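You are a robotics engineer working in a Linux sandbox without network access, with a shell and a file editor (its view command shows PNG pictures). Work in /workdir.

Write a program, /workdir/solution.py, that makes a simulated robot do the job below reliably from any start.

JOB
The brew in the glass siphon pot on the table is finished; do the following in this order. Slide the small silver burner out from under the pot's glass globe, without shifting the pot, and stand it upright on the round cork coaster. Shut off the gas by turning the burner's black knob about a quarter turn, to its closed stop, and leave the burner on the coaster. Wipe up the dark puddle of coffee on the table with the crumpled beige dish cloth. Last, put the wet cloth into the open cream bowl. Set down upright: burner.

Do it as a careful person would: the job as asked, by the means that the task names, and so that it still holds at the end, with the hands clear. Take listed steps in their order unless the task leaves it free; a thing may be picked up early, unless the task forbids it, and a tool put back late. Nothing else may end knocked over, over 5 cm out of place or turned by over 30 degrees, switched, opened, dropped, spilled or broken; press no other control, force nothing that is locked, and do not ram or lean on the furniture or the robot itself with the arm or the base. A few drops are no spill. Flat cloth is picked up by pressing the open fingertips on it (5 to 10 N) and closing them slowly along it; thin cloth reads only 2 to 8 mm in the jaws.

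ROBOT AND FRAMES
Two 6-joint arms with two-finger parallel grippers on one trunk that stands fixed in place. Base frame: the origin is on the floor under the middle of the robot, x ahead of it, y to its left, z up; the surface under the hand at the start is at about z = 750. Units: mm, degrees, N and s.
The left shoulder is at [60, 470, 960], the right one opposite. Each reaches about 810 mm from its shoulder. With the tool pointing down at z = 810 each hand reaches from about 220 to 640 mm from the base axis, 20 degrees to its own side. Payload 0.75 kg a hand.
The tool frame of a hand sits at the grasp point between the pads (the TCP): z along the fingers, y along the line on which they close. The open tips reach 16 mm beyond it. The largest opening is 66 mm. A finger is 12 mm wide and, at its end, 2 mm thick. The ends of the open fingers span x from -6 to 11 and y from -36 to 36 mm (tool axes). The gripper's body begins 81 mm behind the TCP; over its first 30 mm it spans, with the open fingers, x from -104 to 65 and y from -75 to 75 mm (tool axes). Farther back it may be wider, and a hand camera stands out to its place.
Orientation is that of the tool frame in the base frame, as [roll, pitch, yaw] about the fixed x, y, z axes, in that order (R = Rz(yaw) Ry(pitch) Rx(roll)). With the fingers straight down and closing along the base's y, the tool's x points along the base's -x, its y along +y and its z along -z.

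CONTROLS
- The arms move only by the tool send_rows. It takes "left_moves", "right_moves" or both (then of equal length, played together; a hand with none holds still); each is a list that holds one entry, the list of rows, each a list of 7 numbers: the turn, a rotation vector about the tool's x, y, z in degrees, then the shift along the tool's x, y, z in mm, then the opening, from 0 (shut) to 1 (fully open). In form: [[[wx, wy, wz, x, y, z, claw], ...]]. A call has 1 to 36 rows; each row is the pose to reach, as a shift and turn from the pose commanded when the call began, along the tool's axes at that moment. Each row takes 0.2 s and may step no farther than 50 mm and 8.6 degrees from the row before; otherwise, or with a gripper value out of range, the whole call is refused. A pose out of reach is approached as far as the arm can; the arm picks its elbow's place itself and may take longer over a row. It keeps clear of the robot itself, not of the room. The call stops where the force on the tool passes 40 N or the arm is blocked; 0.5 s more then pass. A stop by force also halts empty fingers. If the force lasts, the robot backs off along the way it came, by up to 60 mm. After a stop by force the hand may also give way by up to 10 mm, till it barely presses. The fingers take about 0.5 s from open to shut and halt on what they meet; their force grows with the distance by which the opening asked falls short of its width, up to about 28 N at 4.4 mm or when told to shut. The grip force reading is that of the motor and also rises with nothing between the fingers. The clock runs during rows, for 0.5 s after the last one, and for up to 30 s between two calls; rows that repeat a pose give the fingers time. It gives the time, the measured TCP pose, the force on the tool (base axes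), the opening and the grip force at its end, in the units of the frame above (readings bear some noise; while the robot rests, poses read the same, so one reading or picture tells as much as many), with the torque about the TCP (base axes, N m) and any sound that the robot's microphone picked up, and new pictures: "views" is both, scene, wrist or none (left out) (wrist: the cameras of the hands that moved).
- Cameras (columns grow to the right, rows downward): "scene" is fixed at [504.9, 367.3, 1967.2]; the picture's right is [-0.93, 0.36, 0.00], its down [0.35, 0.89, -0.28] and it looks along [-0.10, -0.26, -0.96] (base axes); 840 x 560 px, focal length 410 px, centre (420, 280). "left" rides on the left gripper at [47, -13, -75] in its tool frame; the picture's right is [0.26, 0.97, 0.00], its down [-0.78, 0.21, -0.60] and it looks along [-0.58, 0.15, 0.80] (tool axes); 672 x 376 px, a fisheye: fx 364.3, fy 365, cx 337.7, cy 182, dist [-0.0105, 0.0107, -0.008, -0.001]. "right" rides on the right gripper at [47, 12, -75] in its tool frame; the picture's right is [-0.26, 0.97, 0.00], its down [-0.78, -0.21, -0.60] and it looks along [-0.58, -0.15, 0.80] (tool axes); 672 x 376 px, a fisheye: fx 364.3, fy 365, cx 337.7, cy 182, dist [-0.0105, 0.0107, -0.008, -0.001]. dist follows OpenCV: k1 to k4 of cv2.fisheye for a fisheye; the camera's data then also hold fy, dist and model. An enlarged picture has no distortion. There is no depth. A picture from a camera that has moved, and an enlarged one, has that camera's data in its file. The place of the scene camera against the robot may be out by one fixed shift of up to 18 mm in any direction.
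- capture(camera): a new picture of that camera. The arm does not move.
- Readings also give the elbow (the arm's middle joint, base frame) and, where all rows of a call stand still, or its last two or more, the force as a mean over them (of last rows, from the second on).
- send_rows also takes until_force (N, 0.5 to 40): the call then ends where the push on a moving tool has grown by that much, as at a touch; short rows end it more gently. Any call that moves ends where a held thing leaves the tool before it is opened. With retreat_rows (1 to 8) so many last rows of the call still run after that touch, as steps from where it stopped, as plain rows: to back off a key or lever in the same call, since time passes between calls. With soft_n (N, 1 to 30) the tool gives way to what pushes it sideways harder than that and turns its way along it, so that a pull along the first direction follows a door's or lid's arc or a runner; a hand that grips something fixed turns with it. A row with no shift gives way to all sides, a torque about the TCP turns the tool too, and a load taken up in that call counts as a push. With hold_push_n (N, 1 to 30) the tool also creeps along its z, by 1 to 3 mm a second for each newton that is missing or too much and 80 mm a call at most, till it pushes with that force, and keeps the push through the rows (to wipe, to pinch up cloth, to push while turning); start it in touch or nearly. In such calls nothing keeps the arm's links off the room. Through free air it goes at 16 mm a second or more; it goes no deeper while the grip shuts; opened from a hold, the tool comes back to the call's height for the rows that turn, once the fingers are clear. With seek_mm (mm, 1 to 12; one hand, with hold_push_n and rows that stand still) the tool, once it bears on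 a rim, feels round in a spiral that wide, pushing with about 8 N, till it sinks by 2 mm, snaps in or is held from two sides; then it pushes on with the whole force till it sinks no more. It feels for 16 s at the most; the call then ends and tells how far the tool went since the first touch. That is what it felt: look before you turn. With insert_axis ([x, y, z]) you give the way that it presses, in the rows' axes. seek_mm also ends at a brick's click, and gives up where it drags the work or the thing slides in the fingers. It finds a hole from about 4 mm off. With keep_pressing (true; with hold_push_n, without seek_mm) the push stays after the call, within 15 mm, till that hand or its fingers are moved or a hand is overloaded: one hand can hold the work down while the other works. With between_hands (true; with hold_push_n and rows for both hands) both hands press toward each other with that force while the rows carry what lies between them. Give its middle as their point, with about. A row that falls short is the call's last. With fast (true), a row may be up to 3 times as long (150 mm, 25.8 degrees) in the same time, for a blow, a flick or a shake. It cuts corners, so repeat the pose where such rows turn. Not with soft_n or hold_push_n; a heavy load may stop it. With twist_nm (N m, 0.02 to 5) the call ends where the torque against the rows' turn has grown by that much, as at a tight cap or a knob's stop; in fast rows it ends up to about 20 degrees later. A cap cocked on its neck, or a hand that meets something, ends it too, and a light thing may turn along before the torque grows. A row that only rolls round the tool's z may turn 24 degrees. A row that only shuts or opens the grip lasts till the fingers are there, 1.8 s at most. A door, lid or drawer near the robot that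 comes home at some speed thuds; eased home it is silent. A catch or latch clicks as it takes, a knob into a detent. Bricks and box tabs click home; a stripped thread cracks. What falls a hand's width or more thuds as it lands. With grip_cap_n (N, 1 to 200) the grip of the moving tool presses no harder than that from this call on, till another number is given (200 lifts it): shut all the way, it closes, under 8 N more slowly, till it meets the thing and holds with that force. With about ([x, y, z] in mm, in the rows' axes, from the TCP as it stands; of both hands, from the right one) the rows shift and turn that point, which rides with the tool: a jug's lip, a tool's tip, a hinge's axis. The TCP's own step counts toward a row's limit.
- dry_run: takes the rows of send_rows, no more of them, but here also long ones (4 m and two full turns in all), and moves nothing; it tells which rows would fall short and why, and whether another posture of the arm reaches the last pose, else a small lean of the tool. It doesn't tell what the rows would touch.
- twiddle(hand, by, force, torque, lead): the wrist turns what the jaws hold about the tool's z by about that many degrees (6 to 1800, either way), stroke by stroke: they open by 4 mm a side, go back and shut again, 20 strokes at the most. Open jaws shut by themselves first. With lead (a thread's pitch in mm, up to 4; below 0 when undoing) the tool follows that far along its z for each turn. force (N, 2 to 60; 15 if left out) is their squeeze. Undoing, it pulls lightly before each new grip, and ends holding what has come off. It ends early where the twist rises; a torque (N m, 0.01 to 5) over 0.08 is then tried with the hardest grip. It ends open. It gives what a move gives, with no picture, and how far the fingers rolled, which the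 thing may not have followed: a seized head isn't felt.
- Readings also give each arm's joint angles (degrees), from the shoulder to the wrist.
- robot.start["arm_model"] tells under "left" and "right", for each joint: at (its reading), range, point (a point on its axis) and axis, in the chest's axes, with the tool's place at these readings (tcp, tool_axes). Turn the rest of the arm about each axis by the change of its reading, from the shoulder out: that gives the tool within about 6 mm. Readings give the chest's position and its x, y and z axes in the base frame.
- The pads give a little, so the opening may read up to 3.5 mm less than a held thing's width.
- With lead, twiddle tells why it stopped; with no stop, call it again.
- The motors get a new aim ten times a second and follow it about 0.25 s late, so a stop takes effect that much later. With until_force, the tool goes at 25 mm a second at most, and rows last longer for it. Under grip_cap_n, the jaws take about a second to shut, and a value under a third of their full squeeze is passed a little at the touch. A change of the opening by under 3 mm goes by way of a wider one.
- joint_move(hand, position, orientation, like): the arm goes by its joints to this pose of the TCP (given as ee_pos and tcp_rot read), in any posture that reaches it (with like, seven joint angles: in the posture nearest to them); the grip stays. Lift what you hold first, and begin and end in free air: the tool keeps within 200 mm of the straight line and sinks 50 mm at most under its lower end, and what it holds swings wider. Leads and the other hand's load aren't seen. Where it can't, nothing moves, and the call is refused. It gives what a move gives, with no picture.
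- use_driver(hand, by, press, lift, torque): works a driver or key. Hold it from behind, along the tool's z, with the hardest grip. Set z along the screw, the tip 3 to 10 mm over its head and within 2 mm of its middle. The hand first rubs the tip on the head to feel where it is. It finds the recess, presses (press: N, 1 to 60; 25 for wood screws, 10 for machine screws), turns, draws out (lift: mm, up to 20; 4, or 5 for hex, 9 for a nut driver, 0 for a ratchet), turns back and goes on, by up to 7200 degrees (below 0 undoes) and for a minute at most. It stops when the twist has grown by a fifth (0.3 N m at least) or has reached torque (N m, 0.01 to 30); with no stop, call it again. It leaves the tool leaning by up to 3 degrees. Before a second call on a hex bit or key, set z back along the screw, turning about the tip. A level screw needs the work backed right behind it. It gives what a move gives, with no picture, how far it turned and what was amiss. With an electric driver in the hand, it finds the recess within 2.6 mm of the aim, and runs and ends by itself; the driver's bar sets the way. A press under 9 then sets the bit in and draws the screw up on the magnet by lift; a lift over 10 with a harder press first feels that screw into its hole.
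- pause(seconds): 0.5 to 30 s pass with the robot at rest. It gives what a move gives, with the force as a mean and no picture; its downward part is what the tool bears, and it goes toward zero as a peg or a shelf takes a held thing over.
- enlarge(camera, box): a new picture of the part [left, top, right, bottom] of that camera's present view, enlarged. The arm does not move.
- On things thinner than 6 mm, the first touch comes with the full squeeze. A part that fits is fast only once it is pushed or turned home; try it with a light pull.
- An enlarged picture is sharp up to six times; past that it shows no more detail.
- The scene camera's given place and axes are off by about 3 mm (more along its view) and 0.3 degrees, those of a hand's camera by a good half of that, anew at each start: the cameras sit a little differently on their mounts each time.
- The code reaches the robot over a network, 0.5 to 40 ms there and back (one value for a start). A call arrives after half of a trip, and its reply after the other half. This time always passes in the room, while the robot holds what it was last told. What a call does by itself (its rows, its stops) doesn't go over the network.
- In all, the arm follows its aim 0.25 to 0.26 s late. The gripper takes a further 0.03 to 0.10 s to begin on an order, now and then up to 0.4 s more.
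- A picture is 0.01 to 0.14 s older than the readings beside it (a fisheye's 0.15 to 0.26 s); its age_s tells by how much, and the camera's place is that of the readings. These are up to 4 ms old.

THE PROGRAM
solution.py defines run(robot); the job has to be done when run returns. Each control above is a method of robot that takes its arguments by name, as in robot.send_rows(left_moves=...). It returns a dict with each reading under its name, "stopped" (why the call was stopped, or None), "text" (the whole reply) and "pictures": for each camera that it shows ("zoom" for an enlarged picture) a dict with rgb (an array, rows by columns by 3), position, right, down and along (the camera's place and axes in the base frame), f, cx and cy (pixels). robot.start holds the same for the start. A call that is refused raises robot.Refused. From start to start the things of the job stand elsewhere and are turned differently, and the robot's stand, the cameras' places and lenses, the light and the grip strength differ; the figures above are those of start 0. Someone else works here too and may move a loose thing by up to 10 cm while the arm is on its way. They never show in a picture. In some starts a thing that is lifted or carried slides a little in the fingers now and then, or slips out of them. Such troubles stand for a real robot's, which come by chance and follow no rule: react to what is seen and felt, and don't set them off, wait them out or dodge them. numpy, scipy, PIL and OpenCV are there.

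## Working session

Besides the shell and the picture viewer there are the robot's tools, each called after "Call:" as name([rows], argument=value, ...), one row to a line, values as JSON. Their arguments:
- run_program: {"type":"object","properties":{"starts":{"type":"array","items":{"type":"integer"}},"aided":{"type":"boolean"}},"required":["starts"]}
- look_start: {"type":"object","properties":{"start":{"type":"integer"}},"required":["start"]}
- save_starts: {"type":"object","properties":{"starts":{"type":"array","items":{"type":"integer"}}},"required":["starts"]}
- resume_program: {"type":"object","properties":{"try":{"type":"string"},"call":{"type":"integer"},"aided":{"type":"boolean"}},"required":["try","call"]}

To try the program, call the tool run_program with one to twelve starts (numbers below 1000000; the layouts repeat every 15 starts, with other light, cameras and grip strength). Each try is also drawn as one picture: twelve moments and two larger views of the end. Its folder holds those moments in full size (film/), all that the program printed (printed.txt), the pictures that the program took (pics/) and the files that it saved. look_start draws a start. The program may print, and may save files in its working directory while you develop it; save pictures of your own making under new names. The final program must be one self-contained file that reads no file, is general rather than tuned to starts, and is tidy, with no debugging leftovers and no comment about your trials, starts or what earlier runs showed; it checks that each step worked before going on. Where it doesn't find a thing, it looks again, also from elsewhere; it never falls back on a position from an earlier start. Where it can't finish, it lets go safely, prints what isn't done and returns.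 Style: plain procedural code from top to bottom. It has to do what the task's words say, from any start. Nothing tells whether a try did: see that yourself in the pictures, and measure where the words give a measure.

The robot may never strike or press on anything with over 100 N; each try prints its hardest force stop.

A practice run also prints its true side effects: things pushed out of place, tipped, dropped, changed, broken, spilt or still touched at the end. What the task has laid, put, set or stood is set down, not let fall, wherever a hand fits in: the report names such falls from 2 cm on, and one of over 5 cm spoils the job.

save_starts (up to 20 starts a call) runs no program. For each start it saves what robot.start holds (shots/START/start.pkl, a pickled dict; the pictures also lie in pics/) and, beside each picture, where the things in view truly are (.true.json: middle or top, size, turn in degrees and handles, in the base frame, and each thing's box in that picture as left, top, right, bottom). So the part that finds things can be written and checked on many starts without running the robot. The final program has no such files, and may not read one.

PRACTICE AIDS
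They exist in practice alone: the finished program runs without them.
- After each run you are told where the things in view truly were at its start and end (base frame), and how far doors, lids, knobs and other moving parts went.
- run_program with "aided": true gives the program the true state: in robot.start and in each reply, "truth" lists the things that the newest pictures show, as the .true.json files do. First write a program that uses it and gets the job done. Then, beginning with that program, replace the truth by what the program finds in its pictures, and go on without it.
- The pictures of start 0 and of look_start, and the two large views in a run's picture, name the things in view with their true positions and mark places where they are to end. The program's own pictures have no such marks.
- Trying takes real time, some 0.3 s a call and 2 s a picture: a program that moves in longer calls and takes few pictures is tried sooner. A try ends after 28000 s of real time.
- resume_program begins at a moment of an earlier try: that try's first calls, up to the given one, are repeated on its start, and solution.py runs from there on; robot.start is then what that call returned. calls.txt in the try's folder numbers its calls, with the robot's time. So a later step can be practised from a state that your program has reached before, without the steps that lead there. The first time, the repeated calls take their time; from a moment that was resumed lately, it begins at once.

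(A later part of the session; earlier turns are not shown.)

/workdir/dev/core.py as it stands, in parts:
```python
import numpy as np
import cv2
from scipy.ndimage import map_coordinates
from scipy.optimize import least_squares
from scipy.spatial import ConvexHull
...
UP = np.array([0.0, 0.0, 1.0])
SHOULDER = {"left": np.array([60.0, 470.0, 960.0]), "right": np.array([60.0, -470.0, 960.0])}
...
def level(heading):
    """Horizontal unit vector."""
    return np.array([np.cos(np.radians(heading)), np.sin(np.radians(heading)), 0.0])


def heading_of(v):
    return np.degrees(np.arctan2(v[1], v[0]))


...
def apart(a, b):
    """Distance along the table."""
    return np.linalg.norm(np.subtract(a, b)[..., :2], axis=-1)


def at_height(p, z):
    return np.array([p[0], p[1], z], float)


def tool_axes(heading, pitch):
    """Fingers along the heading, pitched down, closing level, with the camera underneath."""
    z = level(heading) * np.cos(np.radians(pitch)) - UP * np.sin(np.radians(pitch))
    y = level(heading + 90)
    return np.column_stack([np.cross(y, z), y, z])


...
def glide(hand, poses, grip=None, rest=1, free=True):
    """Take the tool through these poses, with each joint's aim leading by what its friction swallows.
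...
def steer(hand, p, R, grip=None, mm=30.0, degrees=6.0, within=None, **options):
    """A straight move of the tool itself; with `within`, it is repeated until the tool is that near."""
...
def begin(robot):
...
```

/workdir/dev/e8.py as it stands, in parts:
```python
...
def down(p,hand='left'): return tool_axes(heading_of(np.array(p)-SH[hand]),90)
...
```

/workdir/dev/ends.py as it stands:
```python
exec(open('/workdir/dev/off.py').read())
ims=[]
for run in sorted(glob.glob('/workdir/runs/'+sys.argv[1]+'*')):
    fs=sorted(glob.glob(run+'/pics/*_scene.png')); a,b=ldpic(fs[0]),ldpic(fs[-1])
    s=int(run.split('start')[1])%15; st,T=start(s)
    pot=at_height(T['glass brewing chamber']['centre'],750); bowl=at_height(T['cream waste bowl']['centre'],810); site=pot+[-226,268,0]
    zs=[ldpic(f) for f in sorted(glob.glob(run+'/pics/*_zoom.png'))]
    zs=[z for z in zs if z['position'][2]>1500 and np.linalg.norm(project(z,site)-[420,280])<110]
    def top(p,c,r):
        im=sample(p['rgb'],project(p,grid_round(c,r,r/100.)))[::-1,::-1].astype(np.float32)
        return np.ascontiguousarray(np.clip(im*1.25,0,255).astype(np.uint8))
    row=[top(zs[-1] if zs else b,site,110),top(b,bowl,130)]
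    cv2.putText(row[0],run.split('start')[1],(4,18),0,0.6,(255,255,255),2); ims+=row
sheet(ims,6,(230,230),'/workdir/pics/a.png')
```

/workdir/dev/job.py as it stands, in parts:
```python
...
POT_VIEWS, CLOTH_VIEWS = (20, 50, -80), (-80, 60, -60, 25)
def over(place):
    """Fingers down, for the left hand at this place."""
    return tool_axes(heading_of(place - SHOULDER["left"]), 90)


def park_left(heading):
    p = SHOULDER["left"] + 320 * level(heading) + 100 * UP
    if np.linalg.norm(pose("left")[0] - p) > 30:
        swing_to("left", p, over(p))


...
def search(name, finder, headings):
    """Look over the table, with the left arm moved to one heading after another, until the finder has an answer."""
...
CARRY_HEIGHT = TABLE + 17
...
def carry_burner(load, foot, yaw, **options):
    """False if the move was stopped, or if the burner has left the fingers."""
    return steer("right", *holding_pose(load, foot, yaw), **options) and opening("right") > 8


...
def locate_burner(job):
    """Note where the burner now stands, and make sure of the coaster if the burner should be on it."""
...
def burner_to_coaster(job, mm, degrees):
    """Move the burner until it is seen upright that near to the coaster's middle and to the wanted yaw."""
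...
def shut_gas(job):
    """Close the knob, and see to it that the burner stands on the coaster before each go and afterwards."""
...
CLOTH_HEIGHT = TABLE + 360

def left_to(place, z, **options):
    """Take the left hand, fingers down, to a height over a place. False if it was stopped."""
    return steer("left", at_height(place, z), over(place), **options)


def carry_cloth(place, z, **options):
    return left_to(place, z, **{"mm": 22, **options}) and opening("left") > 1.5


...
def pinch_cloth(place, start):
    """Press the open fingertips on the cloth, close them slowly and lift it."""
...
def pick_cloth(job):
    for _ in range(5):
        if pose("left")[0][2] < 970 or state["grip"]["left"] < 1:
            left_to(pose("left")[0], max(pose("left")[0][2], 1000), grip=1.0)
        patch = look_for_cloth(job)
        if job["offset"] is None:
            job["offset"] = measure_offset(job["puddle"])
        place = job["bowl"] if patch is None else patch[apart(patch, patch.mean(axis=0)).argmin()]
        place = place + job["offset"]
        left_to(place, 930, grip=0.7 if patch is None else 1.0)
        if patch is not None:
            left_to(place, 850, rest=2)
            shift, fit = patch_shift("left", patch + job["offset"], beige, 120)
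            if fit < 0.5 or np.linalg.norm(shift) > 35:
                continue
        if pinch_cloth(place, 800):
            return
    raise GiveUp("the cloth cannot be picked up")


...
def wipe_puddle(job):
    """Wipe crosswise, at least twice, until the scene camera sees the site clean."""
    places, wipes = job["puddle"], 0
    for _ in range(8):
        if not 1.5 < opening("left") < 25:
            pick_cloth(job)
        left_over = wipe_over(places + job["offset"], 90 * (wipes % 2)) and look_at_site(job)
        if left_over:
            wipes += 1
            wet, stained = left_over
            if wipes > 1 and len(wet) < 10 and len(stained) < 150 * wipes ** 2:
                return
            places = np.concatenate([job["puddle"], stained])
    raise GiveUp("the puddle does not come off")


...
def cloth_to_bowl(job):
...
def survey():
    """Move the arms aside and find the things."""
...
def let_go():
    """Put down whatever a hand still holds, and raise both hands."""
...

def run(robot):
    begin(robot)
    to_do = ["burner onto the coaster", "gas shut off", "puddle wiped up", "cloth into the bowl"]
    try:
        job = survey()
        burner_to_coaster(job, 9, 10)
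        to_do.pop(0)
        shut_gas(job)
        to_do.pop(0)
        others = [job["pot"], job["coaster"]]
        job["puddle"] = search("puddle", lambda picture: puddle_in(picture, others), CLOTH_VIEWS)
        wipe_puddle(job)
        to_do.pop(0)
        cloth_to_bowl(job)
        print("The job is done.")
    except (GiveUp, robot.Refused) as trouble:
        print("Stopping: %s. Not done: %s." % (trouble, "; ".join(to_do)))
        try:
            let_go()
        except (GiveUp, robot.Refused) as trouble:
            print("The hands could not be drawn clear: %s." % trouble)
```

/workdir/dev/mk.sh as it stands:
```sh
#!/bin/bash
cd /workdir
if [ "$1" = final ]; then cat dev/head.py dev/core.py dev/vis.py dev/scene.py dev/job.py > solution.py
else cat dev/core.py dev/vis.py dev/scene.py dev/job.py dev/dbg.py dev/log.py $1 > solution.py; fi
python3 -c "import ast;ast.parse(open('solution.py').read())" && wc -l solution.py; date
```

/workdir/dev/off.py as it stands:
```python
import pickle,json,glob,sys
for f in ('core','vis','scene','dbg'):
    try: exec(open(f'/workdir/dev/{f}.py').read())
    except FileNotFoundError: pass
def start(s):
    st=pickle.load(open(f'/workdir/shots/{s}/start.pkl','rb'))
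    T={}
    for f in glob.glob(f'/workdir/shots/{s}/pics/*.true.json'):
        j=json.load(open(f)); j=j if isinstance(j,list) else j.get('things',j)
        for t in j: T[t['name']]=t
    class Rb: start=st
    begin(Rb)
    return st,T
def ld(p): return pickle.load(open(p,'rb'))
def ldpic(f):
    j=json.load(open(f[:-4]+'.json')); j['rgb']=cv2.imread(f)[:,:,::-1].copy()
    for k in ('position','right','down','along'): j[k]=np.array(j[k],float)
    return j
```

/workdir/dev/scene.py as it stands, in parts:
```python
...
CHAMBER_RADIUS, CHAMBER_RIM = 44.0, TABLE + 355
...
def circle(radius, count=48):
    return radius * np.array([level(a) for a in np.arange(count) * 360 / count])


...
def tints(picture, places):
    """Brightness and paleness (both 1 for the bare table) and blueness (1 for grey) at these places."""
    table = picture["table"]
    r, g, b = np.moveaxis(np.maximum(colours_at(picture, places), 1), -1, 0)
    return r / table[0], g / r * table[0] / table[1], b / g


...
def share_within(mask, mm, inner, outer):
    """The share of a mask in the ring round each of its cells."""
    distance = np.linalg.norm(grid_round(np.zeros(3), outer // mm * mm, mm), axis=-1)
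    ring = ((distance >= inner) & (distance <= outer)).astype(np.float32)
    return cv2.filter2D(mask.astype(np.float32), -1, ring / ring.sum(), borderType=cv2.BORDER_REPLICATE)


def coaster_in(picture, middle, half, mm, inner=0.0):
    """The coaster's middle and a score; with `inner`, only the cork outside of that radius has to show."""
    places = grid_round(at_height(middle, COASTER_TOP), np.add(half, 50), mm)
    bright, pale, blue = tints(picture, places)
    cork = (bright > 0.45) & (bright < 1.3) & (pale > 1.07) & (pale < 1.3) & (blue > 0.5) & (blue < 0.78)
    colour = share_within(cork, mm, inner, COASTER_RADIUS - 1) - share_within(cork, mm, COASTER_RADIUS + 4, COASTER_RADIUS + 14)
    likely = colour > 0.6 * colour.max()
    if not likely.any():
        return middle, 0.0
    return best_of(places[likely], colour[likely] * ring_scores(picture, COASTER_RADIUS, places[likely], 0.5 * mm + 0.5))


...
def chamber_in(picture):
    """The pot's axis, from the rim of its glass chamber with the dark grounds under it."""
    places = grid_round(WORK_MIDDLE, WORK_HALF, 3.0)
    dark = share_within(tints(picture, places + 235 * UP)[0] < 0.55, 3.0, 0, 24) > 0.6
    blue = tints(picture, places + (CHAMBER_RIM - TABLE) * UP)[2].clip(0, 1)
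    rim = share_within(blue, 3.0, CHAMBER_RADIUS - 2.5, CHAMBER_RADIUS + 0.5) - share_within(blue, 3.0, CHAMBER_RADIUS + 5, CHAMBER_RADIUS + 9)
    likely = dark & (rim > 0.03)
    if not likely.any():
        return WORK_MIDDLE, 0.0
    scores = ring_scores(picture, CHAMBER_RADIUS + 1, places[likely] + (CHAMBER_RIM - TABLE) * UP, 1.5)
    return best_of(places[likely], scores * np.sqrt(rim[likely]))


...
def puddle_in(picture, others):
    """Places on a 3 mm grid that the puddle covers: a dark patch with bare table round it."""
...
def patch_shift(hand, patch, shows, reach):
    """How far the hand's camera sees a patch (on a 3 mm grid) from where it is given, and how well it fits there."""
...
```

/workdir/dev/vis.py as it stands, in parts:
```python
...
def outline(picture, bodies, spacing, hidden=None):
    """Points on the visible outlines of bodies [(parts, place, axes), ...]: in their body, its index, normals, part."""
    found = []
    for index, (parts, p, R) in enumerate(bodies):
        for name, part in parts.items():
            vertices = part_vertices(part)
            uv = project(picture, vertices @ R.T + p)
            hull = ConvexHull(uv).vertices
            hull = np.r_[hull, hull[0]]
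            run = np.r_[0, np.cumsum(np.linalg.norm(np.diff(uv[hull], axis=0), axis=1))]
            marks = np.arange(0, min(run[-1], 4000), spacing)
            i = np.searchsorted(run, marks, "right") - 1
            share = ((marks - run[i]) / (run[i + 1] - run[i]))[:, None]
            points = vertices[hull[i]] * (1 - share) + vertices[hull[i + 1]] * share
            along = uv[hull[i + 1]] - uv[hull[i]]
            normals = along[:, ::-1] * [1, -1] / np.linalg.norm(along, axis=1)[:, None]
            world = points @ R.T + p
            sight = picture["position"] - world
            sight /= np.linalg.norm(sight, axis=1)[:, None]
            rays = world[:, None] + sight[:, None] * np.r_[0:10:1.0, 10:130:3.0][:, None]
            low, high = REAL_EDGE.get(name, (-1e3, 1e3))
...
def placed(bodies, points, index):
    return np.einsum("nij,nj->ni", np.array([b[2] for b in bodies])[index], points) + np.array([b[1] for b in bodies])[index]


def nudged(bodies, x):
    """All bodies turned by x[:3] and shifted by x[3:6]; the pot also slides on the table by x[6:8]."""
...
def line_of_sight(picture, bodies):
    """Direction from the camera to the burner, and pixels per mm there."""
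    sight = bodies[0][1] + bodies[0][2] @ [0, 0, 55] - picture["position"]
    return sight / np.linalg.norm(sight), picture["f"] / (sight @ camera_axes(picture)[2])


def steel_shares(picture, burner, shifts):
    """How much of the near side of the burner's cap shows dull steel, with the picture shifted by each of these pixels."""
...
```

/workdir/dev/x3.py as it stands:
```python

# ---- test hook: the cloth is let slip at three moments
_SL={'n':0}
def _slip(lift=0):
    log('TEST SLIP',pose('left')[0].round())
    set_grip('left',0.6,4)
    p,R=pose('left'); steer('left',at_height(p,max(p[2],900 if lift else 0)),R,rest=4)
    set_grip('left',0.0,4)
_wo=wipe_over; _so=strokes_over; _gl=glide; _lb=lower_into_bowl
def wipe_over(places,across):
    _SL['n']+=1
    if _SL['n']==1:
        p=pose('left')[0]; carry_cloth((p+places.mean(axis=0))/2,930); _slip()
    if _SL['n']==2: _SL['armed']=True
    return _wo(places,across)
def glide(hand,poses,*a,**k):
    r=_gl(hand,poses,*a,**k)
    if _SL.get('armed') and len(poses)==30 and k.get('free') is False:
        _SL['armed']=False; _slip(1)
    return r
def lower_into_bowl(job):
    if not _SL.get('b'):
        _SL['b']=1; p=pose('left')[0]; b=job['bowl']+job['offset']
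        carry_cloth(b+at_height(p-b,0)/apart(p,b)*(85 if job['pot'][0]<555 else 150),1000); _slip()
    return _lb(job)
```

View /workdir/runs/026_start58/film.png

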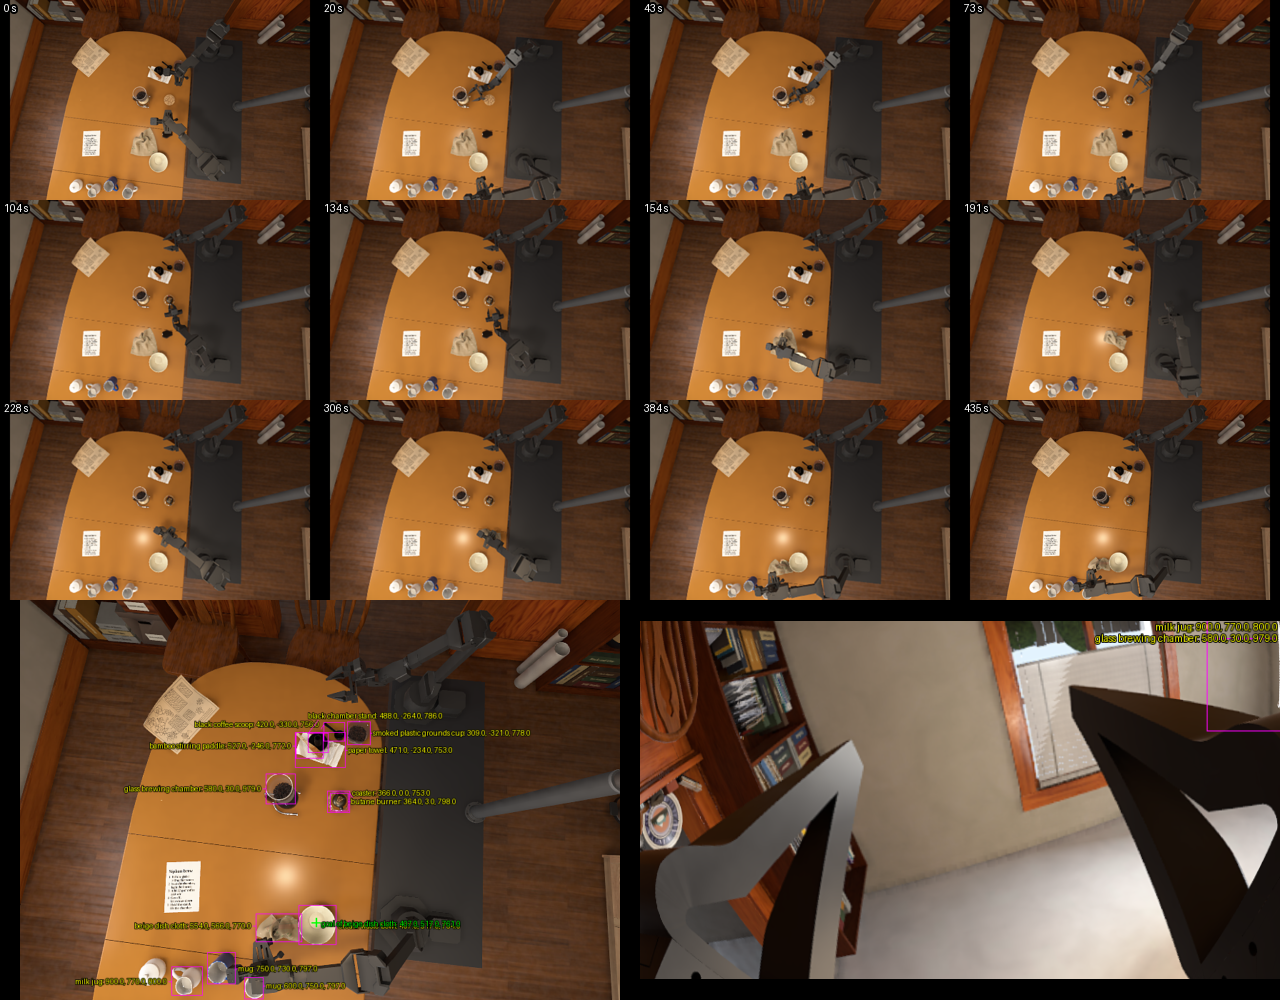

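```bash
cd /workdir; python3 - <<'E'
s=open('dev/job.py').read()
old=s[s.index("def left_to("):s.index("def carry_cloth")]
new='''def in_reach(place, z):
    """The place at that height, drawn in toward the left shoulder as far as that arm needs with its fingers down."""
    radius = min(apart(place, SHOULDER["left"]), np.interp(z, [850, 1000, CLOTH_HEIGHT], [570, 530, 470]))
    return at_height(SHOULDER["left"] + radius * level(heading_of(place - SHOULDER["left"])), z)


def left_to(place, z, **options):
    """Take the left hand, fingers down, to a height over a place. False if it was stopped."""
    return steer("left", in_reach(place, z), over(place), **options)


'''
s=s.replace(old,new)
old=s[s.index("        place = job[\"bowl\"] if patch is None"):s.index("        if pinch_cloth(place, 800):")]
new='''        if patch is None:
            place = job["bowl"] + job["offset"]
            left_to(place, 930, grip=0.7)
        else:
            patch = patch + job["offset"]
            place = patch[apart(patch, in_reach(patch.mean(axis=0), 900)).argmin()]
            left_to(place, 930, grip=1.0)
            left_to(place, 850, rest=2)
            shift, fit = patch_shift("left", patch, beige, 120)
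            if fit < 0.5 or np.linalg.norm(shift) > 35:
                continue
'''
s=s.replace(old,new)
old=s[s.index("def run(robot):"):]
new='''def run(robot):
    begin(robot)
    to_do = ["burner onto the coaster", "gas shut off", "puddle wiped up", "cloth into the bowl", "burner left on the coaster"]
    try:
        job = survey()
        burner_to_coaster(job, 9, 10)
        to_do.pop(0)
        shut_gas(job)
        to_do.pop(0)
        wipe_puddle(job)
        to_do.pop(0)
        cloth_to_bowl(job)
        to_do.pop(0)
        park_left(-80)
        locate_burner(job)
        burner_to_coaster(job, 22, 180)
        print("The job is done.")
    except (GiveUp, robot.Refused) as trouble:
        print("Stopping: %s. Not done: %s." % (trouble, "; ".join(to_do)))
        try:
            let_go()
        except (GiveUp, robot.Refused) as trouble:
            print("The hands could not be drawn clear: %s." % trouble)
'''
s=s.replace(old,new)
s=s.replace('''    places, wipes = job["puddle"], 0
''','''    job["puddle"] = search("puddle", lambda picture: puddle_in(picture, [job["pot"], job["coaster"]]), CLOTH_VIEWS)
    places, wipes = job["puddle"], 0
''')
open('dev/job.py','w').write(s)
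open('dev/head.py','w').write('''"""Clear up after a siphon brew: burner onto the coaster, gas off, puddle wiped up, cloth into the bowl.

The scene camera finds the things and checks each step. The arms' readings are too coarse for the burner's head and
knob, so there a hand's camera matches the burner's outline and the hand is steered by that. The right hand moves the
burner; the left hand turns the knob and works the cloth. Units are mm, degrees and N, in the robot's base frame.
"""
''')
E
grep -n "fit < 0.5" dev/job.py; grep -h patch_shift runs/026*/log.txt | cut -c1-80; dev/mk.sh dev/x3.py
```

```text
516:            if fit < 0.5 or np.linalg.norm(shift) > 35:
 149.3 patch_shift  -> ([ 6. 12.  0.] 0.98) 
 153.8 patch_shift  -> ([7.5 9.  0. ] 0.86) 
 196.6 patch_shift  -> ([-6.  9.  0.] 0.55) 
 262.3 patch_shift  -> ([0. 6. 0.] 0.73) 
 397.7 patch_shift  -> ([ 0. 12.  0.] 0.67) 
 149.7 patch_shift  -> ([ 1. -7.  0.] 0.98) 
 154.2 patch_shift  -> ([6. 6. 0.] 0.91) 
 195.0 patch_shift  -> ([7.5 7.5 0. ] 0.73) 
 253.8 patch_shift  -> ([0. 3. 0.] 0.62) 
 392.2 patch_shift  -> ([-1.  5.  0.] 0.92) 
 214.0 patch_shift  -> ([6. 6. 0.] 0.98) 
 218.5 patch_shift  -> ([  0. -12.   0.] 0.90) 
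 262.8 patch_shift  -> ([ 0. -6.  0.] 0.57) 
 322.3 patch_shift  -> ([ 9. -9.  0.] 0.80) 
1624 solution.py
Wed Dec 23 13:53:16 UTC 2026
```

Call:
run_program(starts=[58,65,67])

```text
start 58: the program ran to its end; ended at 474 s after 283 calls; force stops 0; side effects: none; picture: runs/027_start58/film.png
truly, at the start (base frame, mm): butane burner middle [580.0, 30.0, 792.0], turned 180.0 degrees; coaster middle [365.0, -7.0, 753.0], turned 39.0 degrees; beige dish cloth middle [545.0, 389.0, 761.0], its own corners [[572.0, 366.0, 753.0], [509.0, 255.0, 754.0], [424.0, 462.0, 772.0], [652.0, 489.0, 755.0]], 68% lying open; cream waste bowl middle [407.0, 517.0, 784.0], turned 3.0 degrees; glass brewing chamber middle [580.0, 30.0, 979.0], turned 180.0 degrees; smoked plastic grounds cup middle [309.0, -321.0, 778.0], turned 172.0 degrees; paper towel middle [471.0, -234.0, 753.0], its own corners [[588.0, -204.0, 752.0], [392.0, -155.0, 760.0], [360.0, -265.0, 751.0], [564.0, -315.0, 751.0]], 93% lying open; black chamber stand middle [488.0, -264.0, 786.0], turned 180.0 degrees; black coffee scoop middle [420.0, -330.0, 756.0], turned 142.0 degrees; bamboo stirring paddle middle [527.0, -246.0, 772.0], turned 142.0 degrees; glass siphon pot middle [604.0, 30.0, 850.0], turned 180.0 degrees; igniter button middle [580.0, -3.0, 795.0], slid to -0.0 (shut 0.0, open 4.0)
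truly, at the end (base frame, mm): butane burner middle [368.0, -7.0, 798.0], turned -162.0 degrees; coaster middle [368.0, -11.0, 753.0], turned 38.0 degrees; gas knob middle [356.0, 28.0, 795.0], turned to -0.0 degrees (shut 0.0, open 120.0); beige dish cloth middle [407.0, 521.0, 791.0], its own corners [[412.0, 516.0, 761.0], [383.0, 500.0, 760.0], [372.0, 516.0, 764.0], [467.0, 535.0, 799.0]], 18% lying open; cream waste bowl middle [407.0, 517.0, 784.0], turned 3.0 degrees; black coffee scoop middle [420.0, -330.0, 756.0], turned 142.0 degrees; black chamber stand middle [488.0, -264.0, 786.0], turned 180.0 degrees; smoked plastic grounds cup middle [309.0, -321.0, 778.0], turned 172.0 degrees; bamboo stirring paddle middle [527.0, -246.0, 772.0], turned 142.0 degrees; paper towel middle [471.0, -234.0, 753.0], its own corners [[588.0, -204.0, 752.0], [392.0, -155.0, 760.0], [360.0, -265.0, 751.0], [564.0, -315.0, 751.0]], 93% lying open; igniter button middle [379.0, -39.0, 801.0], slid to -0.0 (shut 0.0, open 4.0); glass brewing chamber middle [580.0, 30.0, 979.0], turned 180.0 degrees
truly, parts that move: igniter button slides from 0 (shut) to 4 (open) mm: -0 at the start, -0 to -0 on the way, -0 at the end; gas knob turns from 0 (shut) to 120 (open) degrees: 90 at the start, -0 to 90 on the way, -0 at the end
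The job is done.

start 65: the program ran to its end; ended at 512 s after 308 calls; force stops 0; side effects: none; picture: runs/027_start65/film.png
truly, at the start (base frame, mm): butane burner middle [580.0, 80.0, 792.0], turned 180.0 degrees; coaster middle [289.0, 31.0, 753.0], turned 161.0 degrees; gas knob middle [580.0, 117.0, 789.0], turned to 90.0 degrees (shut 0.0, open 120.0); beige dish cloth middle [546.0, 438.0, 761.0], its own corners [[572.0, 416.0, 753.0], [510.0, 305.0, 754.0], [419.0, 523.0, 754.0], [655.0, 537.0, 755.0]], 68% lying open; cream waste bowl middle [340.0, 602.0, 784.0], turned 67.0 degrees; glass brewing chamber middle [580.0, 80.0, 979.0], turned 180.0 degrees; paper towel middle [471.0, -184.0, 753.0], its own corners [[588.0, -154.0, 752.0], [392.0, -105.0, 760.0], [361.0, -215.0, 751.0], [564.0, -265.0, 751.0]], 93% lying open; black chamber stand middle [488.0, -214.0, 786.0], turned 180.0 degrees; bamboo stirring paddle middle [527.0, -196.0, 772.0], turned 142.0 degrees; smoked plastic grounds cup middle [309.0, -271.0, 778.0], turned 172.0 degrees; igniter button middle [580.0, 47.0, 795.0], slid to -0.0 (shut 0.0, open 4.0); black coffee scoop middle [420.0, -280.0, 756.0], turned 142.0 degrees; glass siphon pot middle [604.0, 80.0, 850.0], turned 180.0 degrees
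truly, at the end (base frame, mm): butane burner middle [295.0, 30.0, 798.0], turned 172.0 degrees; coaster middle [292.0, 29.0, 753.0], turned 160.0 degrees; gas knob middle [300.0, 67.0, 795.0], turned to 0.0 degrees (shut 0.0, open 120.0); beige dish cloth middle [327.0, 607.0, 795.0], its own corners [[336.0, 624.0, 761.0], [303.0, 608.0, 766.0], [267.0, 591.0, 777.0], [376.0, 648.0, 802.0]], 19% lying open; cream waste bowl middle [340.0, 602.0, 784.0], turned 67.0 degrees; black coffee scoop middle [420.0, -280.0, 756.0], turned 142.0 degrees; black chamber stand middle [488.0, -214.0, 786.0], turned 180.0 degrees; smoked plastic grounds cup middle [309.0, -271.0, 778.0], turned 172.0 degrees; bamboo stirring paddle middle [527.0, -196.0, 772.0], turned 142.0 degrees; paper towel middle [471.0, -184.0, 753.0], its own corners [[588.0, -154.0, 752.0], [392.0, -105.0, 760.0], [361.0, -215.0, 751.0], [564.0, -265.0, 751.0]], 93% lying open; igniter button middle [291.0, -3.0, 801.0], slid to -0.0 (shut 0.0, open 4.0)
truly, parts that move: gas knob turns from 0 (shut) to 120 (open) degrees: 90 at the start, 0 to 90.2 on the way, 0 at the end; igniter button slides from 0 (shut) to 4 (open) mm: -0 at the start, -0 to -0 on the way, -0 at the end
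The job is done.

start 67: the program ran to its end; ended at 471 s after 288 calls; force stops 0; side effects: none; picture: runs/027_start67/film.png
truly, at the start (base frame, mm): butane burner middle [580.0, 30.0, 792.0], turned -180.0 degrees; coaster middle [438.0, -20.0, 753.0], turned 125.0 degrees; gas knob middle [580.0, 67.0, 789.0], turned to 90.0 degrees (shut 0.0, open 120.0); beige dish cloth middle [546.0, 389.0, 761.0], its own corners [[571.0, 366.0, 753.0], [509.0, 255.0, 754.0], [419.0, 473.0, 754.0], [655.0, 488.0, 755.0]], 68% lying open; cream waste bowl middle [259.0, 548.0, 784.0], turned 75.0 degrees; glass brewing chamber middle [580.0, 30.0, 979.0], turned 180.0 degrees; paper towel middle [471.0, -233.0, 753.0], its own corners [[588.0, -204.0, 752.0], [392.0, -155.0, 760.0], [361.0, -265.0, 751.0], [564.0, -315.0, 751.0]], 93% lying open; black chamber stand middle [488.0, -264.0, 786.0], turned -180.0 degrees; bamboo stirring paddle middle [527.0, -246.0, 772.0], turned 142.0 degrees; igniter button middle [580.0, -3.0, 795.0], slid to -0.0 (shut 0.0, open 4.0); smoked plastic grounds cup middle [309.0, -321.0, 778.0], turned 172.0 degrees; glass siphon pot middle [604.0, 30.0, 850.0], turned 180.0 degrees; black coffee scoop middle [420.0, -330.0, 756.0], turned 142.0 degrees
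truly, at the end (base frame, mm): butane burner middle [442.0, -12.0, 798.0], turned -145.0 degrees; coaster middle [443.0, -16.0, 753.0], turned 124.0 degrees; gas knob middle [420.0, 18.0, 795.0], turned to 0.0 degrees (shut 0.0, open 120.0); beige dish cloth middle [259.0, 552.0, 790.0], its own corners [[278.0, 577.0, 784.0], [234.0, 581.0, 770.0], [234.0, 566.0, 762.0], [245.0, 611.0, 811.0]], 19% lying open; cream waste bowl middle [259.0, 548.0, 784.0], turned 75.0 degrees; black coffee scoop middle [420.0, -330.0, 756.0], turned 142.0 degrees; black chamber stand middle [488.0, -264.0, 786.0], turned -180.0 degrees; smoked plastic grounds cup middle [309.0, -321.0, 778.0], turned 172.0 degrees; bamboo stirring paddle middle [527.0, -246.0, 772.0], turned 142.0 degrees; paper towel middle [471.0, -233.0, 753.0], its own corners [[588.0, -204.0, 752.0], [392.0, -155.0, 760.0], [361.0, -265.0, 751.0], [564.0, -315.0, 751.0]], 93% lying open; igniter button middle [460.0, -39.0, 801.0], slid to -0.0 (shut 0.0, open 4.0)
truly, parts that move: gas knob turns from 0 (shut) to 120 (open) degrees: 90 at the start, -0 to 90 on the way, 0 at the end; igniter button slides from 0 (shut) to 4 (open) mm: -0 at the start, -0 to -0 on the way, -0 at the end
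The job is done.
```

```bash
cd /workdir; python3 dev/sum.py 027; python3 dev/ends.py 027; for r in runs/027*; do tail -4 $r/log.txt | cut -c1-120; done
```

```text
== 027_start58
5:way(33.27 8) 39:grip25.2 87:K(91.50 0.65) 87:rolls(-28.00 28.00) 118:K(40.50 0.58) 118:rolls(-28.00 28.00) 144:K(-1.50 0.62) 144:ckTrue 155:share0.00 159:ps([9 12 0.] 0.97) 163:ps([3 12 0.] 0.84) 193:pinchTrue 201:wipeFalse 204:share0.00 210:ps([-6 6 0.] 0.79) 234:pinchTrue 263:wipeFalse 267:share0.00 272:ps([-3 4 0.] 0.92) 294:pinchTrue 335:wipeTrue 338:st173 386:wipeTrue 390:st([] []) 399:bowlFalse 403:share0.00 410:ps([1 9 0] 0.79) 440:pinchTrue 471:bowlTrue 474:share0.89
== 027_start65
5:way(34.50 8) 41:grip24.8 73:way(107.02 45) 101:grip24.8 141:K(91.50 0.66) 141:rolls(-28.00 28.00) 166:K(30.00 0.56) 166:rolls(-24.00 24.00) 189:K(-1.50 0.53) 189:ckTrue 201:share0.00 205:ps([-16 12 0] 0.96) 209:ps([3 -9 0.] 0.89) 233:pinchTrue 242:wipeFalse 245:share0.00 252:ps([6 -7 0] 0.81) 274:pinchTrue 300:wipeFalse 304:share0.00 309:ps([0 -3 0.] 0.71) 326:STOPPED ng left the tool; the commanded pose is now the measured one 336:pinchTrue 377:wipeTrue 380:st440 430:wipeTrue 433:st([] []) 442:bowlFalse 446:share0.00 454:ps([-5 -10 0.] 0.93) 476:pinchTrue 508:bowlTrue 511:share0.70
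== 027_start67
5:way(33.17 8) 40:grip25.0 93:K(90.00 0.67) 93:rolls(-28.00 28.00) 119:K(31.50 0.63) 119:rolls(-24.75 24.75) 149:K(0.00 0.59) 149:ckTrue 160:share0.00 164:ps([-6 12 0.] 1.00) 169:ps([-1 -6 0] 0.87) 193:pinchTrue 202:wipeFalse 205:share0.00 211:ps([0 -3 0.] 0.70) 234:pinchTrue 262:wipeFalse 265:share0.00 271:ps([0 0 0.] 0.74) 288:STOPPED ng left the tool; the commanded pose is now the measured one 295:pinchTrue 336:wipeTrue 340:st14 387:wipeTrue 390:st([] []) 400:bowlFalse 404:share0.00 410:ps([0 -10 0] 0.94) 435:pinchTrue 468:bowlTrue 470:share0.91
 474.0 park_left (-80) -> None 
 474.0     pic 43 enlarge scene
 474.0 burner_in  -> ([364.4 -22.2 756. ] 19.18 0.93) 
 474.0 coaster_in  -> ([364.4 -26.2 756. ] 0.54) 
 511.2 park_left (-80) -> None 
 511.2     pic 49 enlarge scene
 511.2 burner_in  -> ([306.7  26.8 756. ] -6.91 0.86) 
 511.2 coaster_in  -> ([304.7  25.8 756. ] 0.50) 
 470.7 park_left (-80) -> None 
 470.7     pic 43 enlarge scene
 470.7 burner_in  -> ([448.3 -18.3 756. ] 35.01 0.86) 
 470.7 coaster_in  -> ([450.3 -21.3 756. ] 0.49) 
```

View /workdir/pics/a.png

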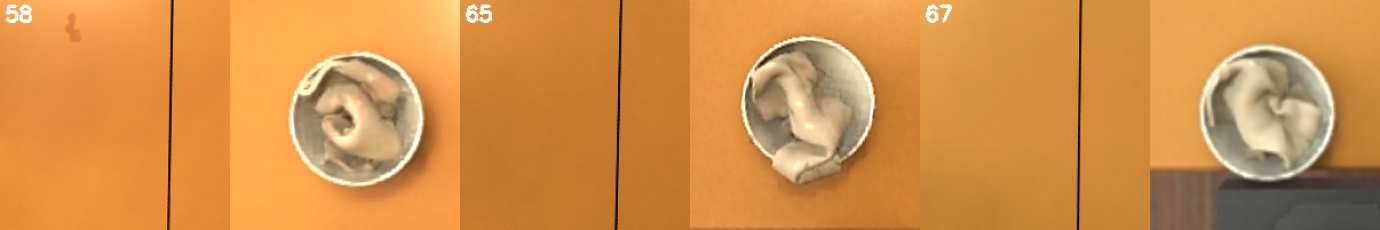

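```bash
cd /workdir; sed -i 's/if fit < 0.5 or np.linalg.norm(shift) > 35:/if fit < 0.3 or np.linalg.norm(shift) > 35:/' dev/job.py; dev/mk.sh final; python3 -m pyflakes solution.py 2>&1 | head; python3 - <<'E'
import ast,re,collections
src=open('/workdir/solution.py').read(); t=ast.parse(src)
loads=collections.Counter(n.id for n in ast.walk(t) if isinstance(n,ast.Name) and isinstance(n.ctx,ast.Load))
top=[]
for n in t.body:
    if isinstance(n,(ast.FunctionDef,ast.ClassDef)): top.append(n.name)
    elif isinstance(n,ast.Assign): top+=[m.id for tg in n.targets for m in ast.walk(tg) if isinstance(m,ast.Name)]
    elif isinstance(n,(ast.Import,ast.ImportFrom)): top+=[a.asname or a.name for a in n.names]
print('unused top',[x for x in top if not loads[x]],'dups',[x for x,c in collections.Counter(top).items() if c>1])
import builtins
for f in [n for n in t.body if isinstance(n,ast.FunctionDef)]:
    st={m.id for m in ast.walk(f) if isinstance(m,ast.Name) and isinstance(m.ctx,ast.Store)}|{a.arg for a in ast.walk(f) if isinstance(a,ast.arg)}|{m.name for m in ast.walk(f) if isinstance(m,(ast.FunctionDef,ast.ExceptHandler)) and m is not f}
    ld={m.id for m in ast.walk(f) if isinstance(m,ast.Name) and isinstance(m.ctx,ast.Load)}
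    if st-ld-{'_'}: print(f.name,'unused',st-ld-{'_'})
    und=ld-st-set(top)-set(dir(builtins))
    if und: print(f.name,'UNDEFINED',und)
    sh=st&set(top)
    if sh: print(f.name,'shadows',sh)
print(max(map(len,src.splitlines())), sum(len(l)>130 for l in src.splitlines()))
print([l for l in src.splitlines() if re.search(r'open\(|pickle|truth|start \d|trial|debug|TODO',l)])
E
grep -n -B3 -A1 '^# ----' solution.py | grep -A4 -B1 -n cameras | head -12
```

```text
1539 solution.py
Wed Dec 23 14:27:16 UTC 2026
python3.13: No module named pyflakes
unused top ['map_coordinates'] dups []
aim_anew unused {None}
outline shadows {'run'}
chamber_in shadows {'dark'}
puddle_in unused {'pale'}
143 4
['                trial = nudged(turned, np.r_[sight * roll, sight * depth])', '                pixels = line_of_sight(picture, trial)[1]', '                score = edge_score(maps, project(picture, placed(trial, points, index)) + shifts[:, None] * pixels, normals)', '                results.append((score.max(), nudged(trial, np.r_[0, 0, 0, shifts[score.argmax()] @ axes])))']
15-248-
16:249:# ---------------------------------------------------------------- cameras
17-250-
18---
19-390-    return True
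20-391-
```

```bash
cd /workdir; python3 - <<'E'
import re
def sub(f,pairs):
    s=open(f).read()
    for a,b in pairs:
        assert a in s,(f,a)
        s=s.replace(a,b)
    open(f,'w').write(s)
sub('dev/core.py',[("from scipy.ndimage import map_coordinates\n",""),
 ("import numpy as np\nimport cv2\n","import cv2\nimport numpy as np\n")])
sub('dev/vis.py',[("run = np.r_[0, np.cumsum","arc = np.r_[0, np.cumsum"),("min(run[-1], 4000)","min(arc[-1], 4000)"),
 ('np.searchsorted(run, marks','np.searchsorted(arc, marks'),("((marks - run[i]) / (run[i + 1] - run[i]))","((marks - arc[i]) / (arc[i + 1] - arc[i]))"),
 ("trial = nudged(","guess = nudged("),("line_of_sight(picture, trial)","line_of_sight(picture, guess)"),("placed(trial,","placed(guess,"),("nudged(trial,","nudged(guess,")])
s=open('dev/vis.py').read()
if not s.startswith('\n\n'): open('dev/vis.py','w').write('\n\n'+s.lstrip('\n'))
sub('dev/scene.py',[("    dark = share_within(","    grounds = share_within("),("likely = dark & (rim","likely = grounds & (rim"),
 ("    bright, pale, blue = tints(picture, places)\n    hidden = arm_cover","    bright, _, blue = tints(picture, places)\n    hidden = arm_cover")])
E
dev/mk.sh final; awk 'length>128{print FILENAME":"FNR": "$0}' dev/{core,vis,scene,job}.py; sed -n 1,22p solution.py; grep -n -B3 '^# ----' solution.py | cut -c1-90
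```

```text
1540 solution.py
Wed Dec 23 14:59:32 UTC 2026
dev/core.py:208:     """Lower the tool from p in steps until it is borne: `lag` farther behind than in free air, or pushed up. Gives its height."""
dev/vis.py:312:     return on_edge[telling].sum() / max(telling.sum(), 170) * min(steel_shares(picture, bodies[0], np.zeros((1, 2)))[0] / 0.6, 1)
dev/scene.py:112:     rim = share_within(blue, 3.0, CHAMBER_RADIUS - 2.5, CHAMBER_RADIUS + 0.5) - share_within(blue, 3.0, CHAMBER_RADIUS + 5, CHAMBER_RADIUS + 9)
dev/scene.py:222:     marks = np.r_[circle(2.5, 4) + [0, -33.3, 50], circle(4, 4) + [0, 36, 43], [(x, y, 28) for x in (-14, 14) for y in (33, 37)]]
dev/scene.py:287:     return shifts[scores >= scores.max() - 2].mean(axis=0), scores.max() / max(np.abs(votes[tuple(at[scores.argmax()].T)]).sum(), 50)
dev/job.py:132:         steer("right", place - back * level(heading + aside) + (height + up) * UP, tool_axes(heading + aside, look + down), 1.0, rest=2)
dev/job.py:219:         if not carry_burner(load, at_height(job["coaster"] + job["room"], CARRY_HEIGHT), yaw, mm=15, degrees=3, within=2, rest=2):
dev/job.py:588:             poses = [(at_height(middle + radius * min(1, 5 * s, 5 * (1 - s)) * level(540 * s), top + (bottom - top) * s), over(middle))
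"""Clear up after a siphon brew: burner onto the coaster, gas off, puddle wiped up, cloth into the bowl.

The scene camera finds the things and checks each step. The arms' readings are too coarse for the burner's head and
knob, so there a hand's camera matches the burner's outline and the hand is steered by that. The right hand moves the
burner; the left hand turns the knob and works the cloth. Units are mm, degrees and N, in the robot's base frame.
"""
import cv2
import numpy as np
from scipy.optimize import least_squares
from scipy.spatial import ConvexHull
from scipy.spatial.transform import Rotation

TABLE = 750.0
JOINTS = [0, 1, 3, 4, 5, 6]
UP = np.array([0.0, 0.0, 1.0])
SHOULDER = {"left": np.array([60.0, 470.0, 960.0]), "right": np.array([60.0, -470.0, 960.0])}
state = {}


class GiveUp(Exception):
    """The job cannot be carried on."""

21-    """The job cannot be carried on."""
22-
23-
24:# ---------------------------------------------------------------- geometry
--
61-    return np.column_stack([np.cross(y, z), y, z])
62-
63-
64:# ---------------------------------------------------------------- arms
--
247-
248-
249-
250:# ---------------------------------------------------------------- cameras
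--
391-    return True
392-
393-
394:# ---------------------------------------------------------------- the burner and the 
--
576-    return max([(b, match_quality(picture, image, sharp, b, hidden)) for b in fits], k
577-
578-
579:# ---------------------------------------------------------------- the table from abov
--
875-    return angles[np.argmax(scores)], max(scores)
876-
877-
878:# ---------------------------------------------------------------- finding things
--
947-    return found if quality > 0.44 else None
948-
949-
950:# ---------------------------------------------------------------- the burner
--
1202-    raise GiveUp("the burner does not get onto the coaster")
1203-
1204-
1205:# ---------------------------------------------------------------- the knob
--
1308-    raise GiveUp("the knob does not get to its stop")
1309-
1310-
1311:# ---------------------------------------------------------------- the cloth
--
1486-    raise GiveUp("the cloth does not get into the bowl")
1487-
1488-
1489:# ---------------------------------------------------------------- the job
```

```bash
cd /workdir; python3 - <<'E'
def sub(f,pairs):
    s=open(f).read()
    for a,b in pairs:
        assert a in s,(f,a)
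        s=s.replace(a,b)
    open(f,'w').write(s)
sub('dev/core.py',[('"""Lower the tool from p in steps until it is borne: `lag` farther behind than in free air, or pushed up. Gives its height."""',
 '"""Lower the tool from p in steps until it stays `lag` farther behind than in free air or is pushed up. Gives its z."""')])
sub('dev/vis.py',[("    return on_edge[telling].sum() / max(telling.sum(), 170) * min(steel_shares(picture, bodies[0], np.zeros((1, 2)))[0] / 0.6, 1)",
 "    steel = steel_shares(picture, bodies[0], np.zeros((1, 2)))[0]\n    return on_edge[telling].sum() / max(telling.sum(), 170) * min(steel / 0.6, 1)")])
sub('dev/scene.py',[("    rim = share_within(blue, 3.0, CHAMBER_RADIUS - 2.5, CHAMBER_RADIUS + 0.5) - share_within(blue, 3.0, CHAMBER_RADIUS + 5, CHAMBER_RADIUS + 9)",
 "    rim = (share_within(blue, 3.0, CHAMBER_RADIUS - 2.5, CHAMBER_RADIUS + 0.5)\n           - share_within(blue, 3.0, CHAMBER_RADIUS + 5, CHAMBER_RADIUS + 9))"),
 ("circle(4, 4) + [0, 36, 43], [(x, y, 28)","circle(4, 4) + [0, 36, 43],\n                  [(x, y, 28)"),
 ("    return shifts[scores >= scores.max() - 2].mean(axis=0), scores.max() / max(np.abs(votes[tuple(at[scores.argmax()].T)]).sum(), 50)",
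 "    cells_seen = np.abs(votes[tuple(at[scores.argmax()].T)]).sum()\n    return shifts[scores >= scores.max() - 2].mean(axis=0), scores.max() / max(cells_seen, 50)")])
sub('dev/job.py',[('        steer("right", place - back * level(heading + aside) + (height + up) * UP, tool_axes(heading + aside, look + down), 1.0, rest=2)',
 '        viewpoint = place - back * level(heading + aside) + (height + up) * UP\n        steer("right", viewpoint, tool_axes(heading + aside, look + down), 1.0, rest=2)'),
 ('        if not carry_burner(load, at_height(job["coaster"] + job["room"], CARRY_HEIGHT), yaw, mm=15, degrees=3, within=2, rest=2):',
 '        goal = at_height(job["coaster"] + job["room"], CARRY_HEIGHT)\n        if not carry_burner(load, goal, yaw, mm=15, degrees=3, within=2, rest=2):'),
 ('''            poses = [(at_height(middle + radius * min(1, 5 * s, 5 * (1 - s)) * level(540 * s), top + (bottom - top) * s), over(middle))
                     for s in np.linspace(0, 1, 25 if radius else 7)[1:]]
            if not glide("left", poses, rest=2) or''','''            spiral = [at_height(middle + radius * min(1, 5 * s, 5 * (1 - s)) * level(540 * s), top + (bottom - top) * s)
                      for s in np.linspace(0, 1, 25 if radius else 7)[1:]]
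            if not glide("left", [(p, over(middle)) for p in spiral], rest=2) or''')])
s=open('dev/core.py').read(); open('dev/core.py','w').write(s.rstrip('\n')+'\n')
E
dev/mk.sh final; grep -c . solution.py; python3 -c "
import re;s=open('/workdir/solution.py').read();print(len(re.findall(r'\n\n\n\n',s)))"; cp solution.py dev/final_candidate1.py; md5sum solution.py
```

```text
1545 solution.py
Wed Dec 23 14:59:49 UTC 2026
1234
0
4093cbe8dc1991b3c8e24f7c9318fd2d  solution.py
```

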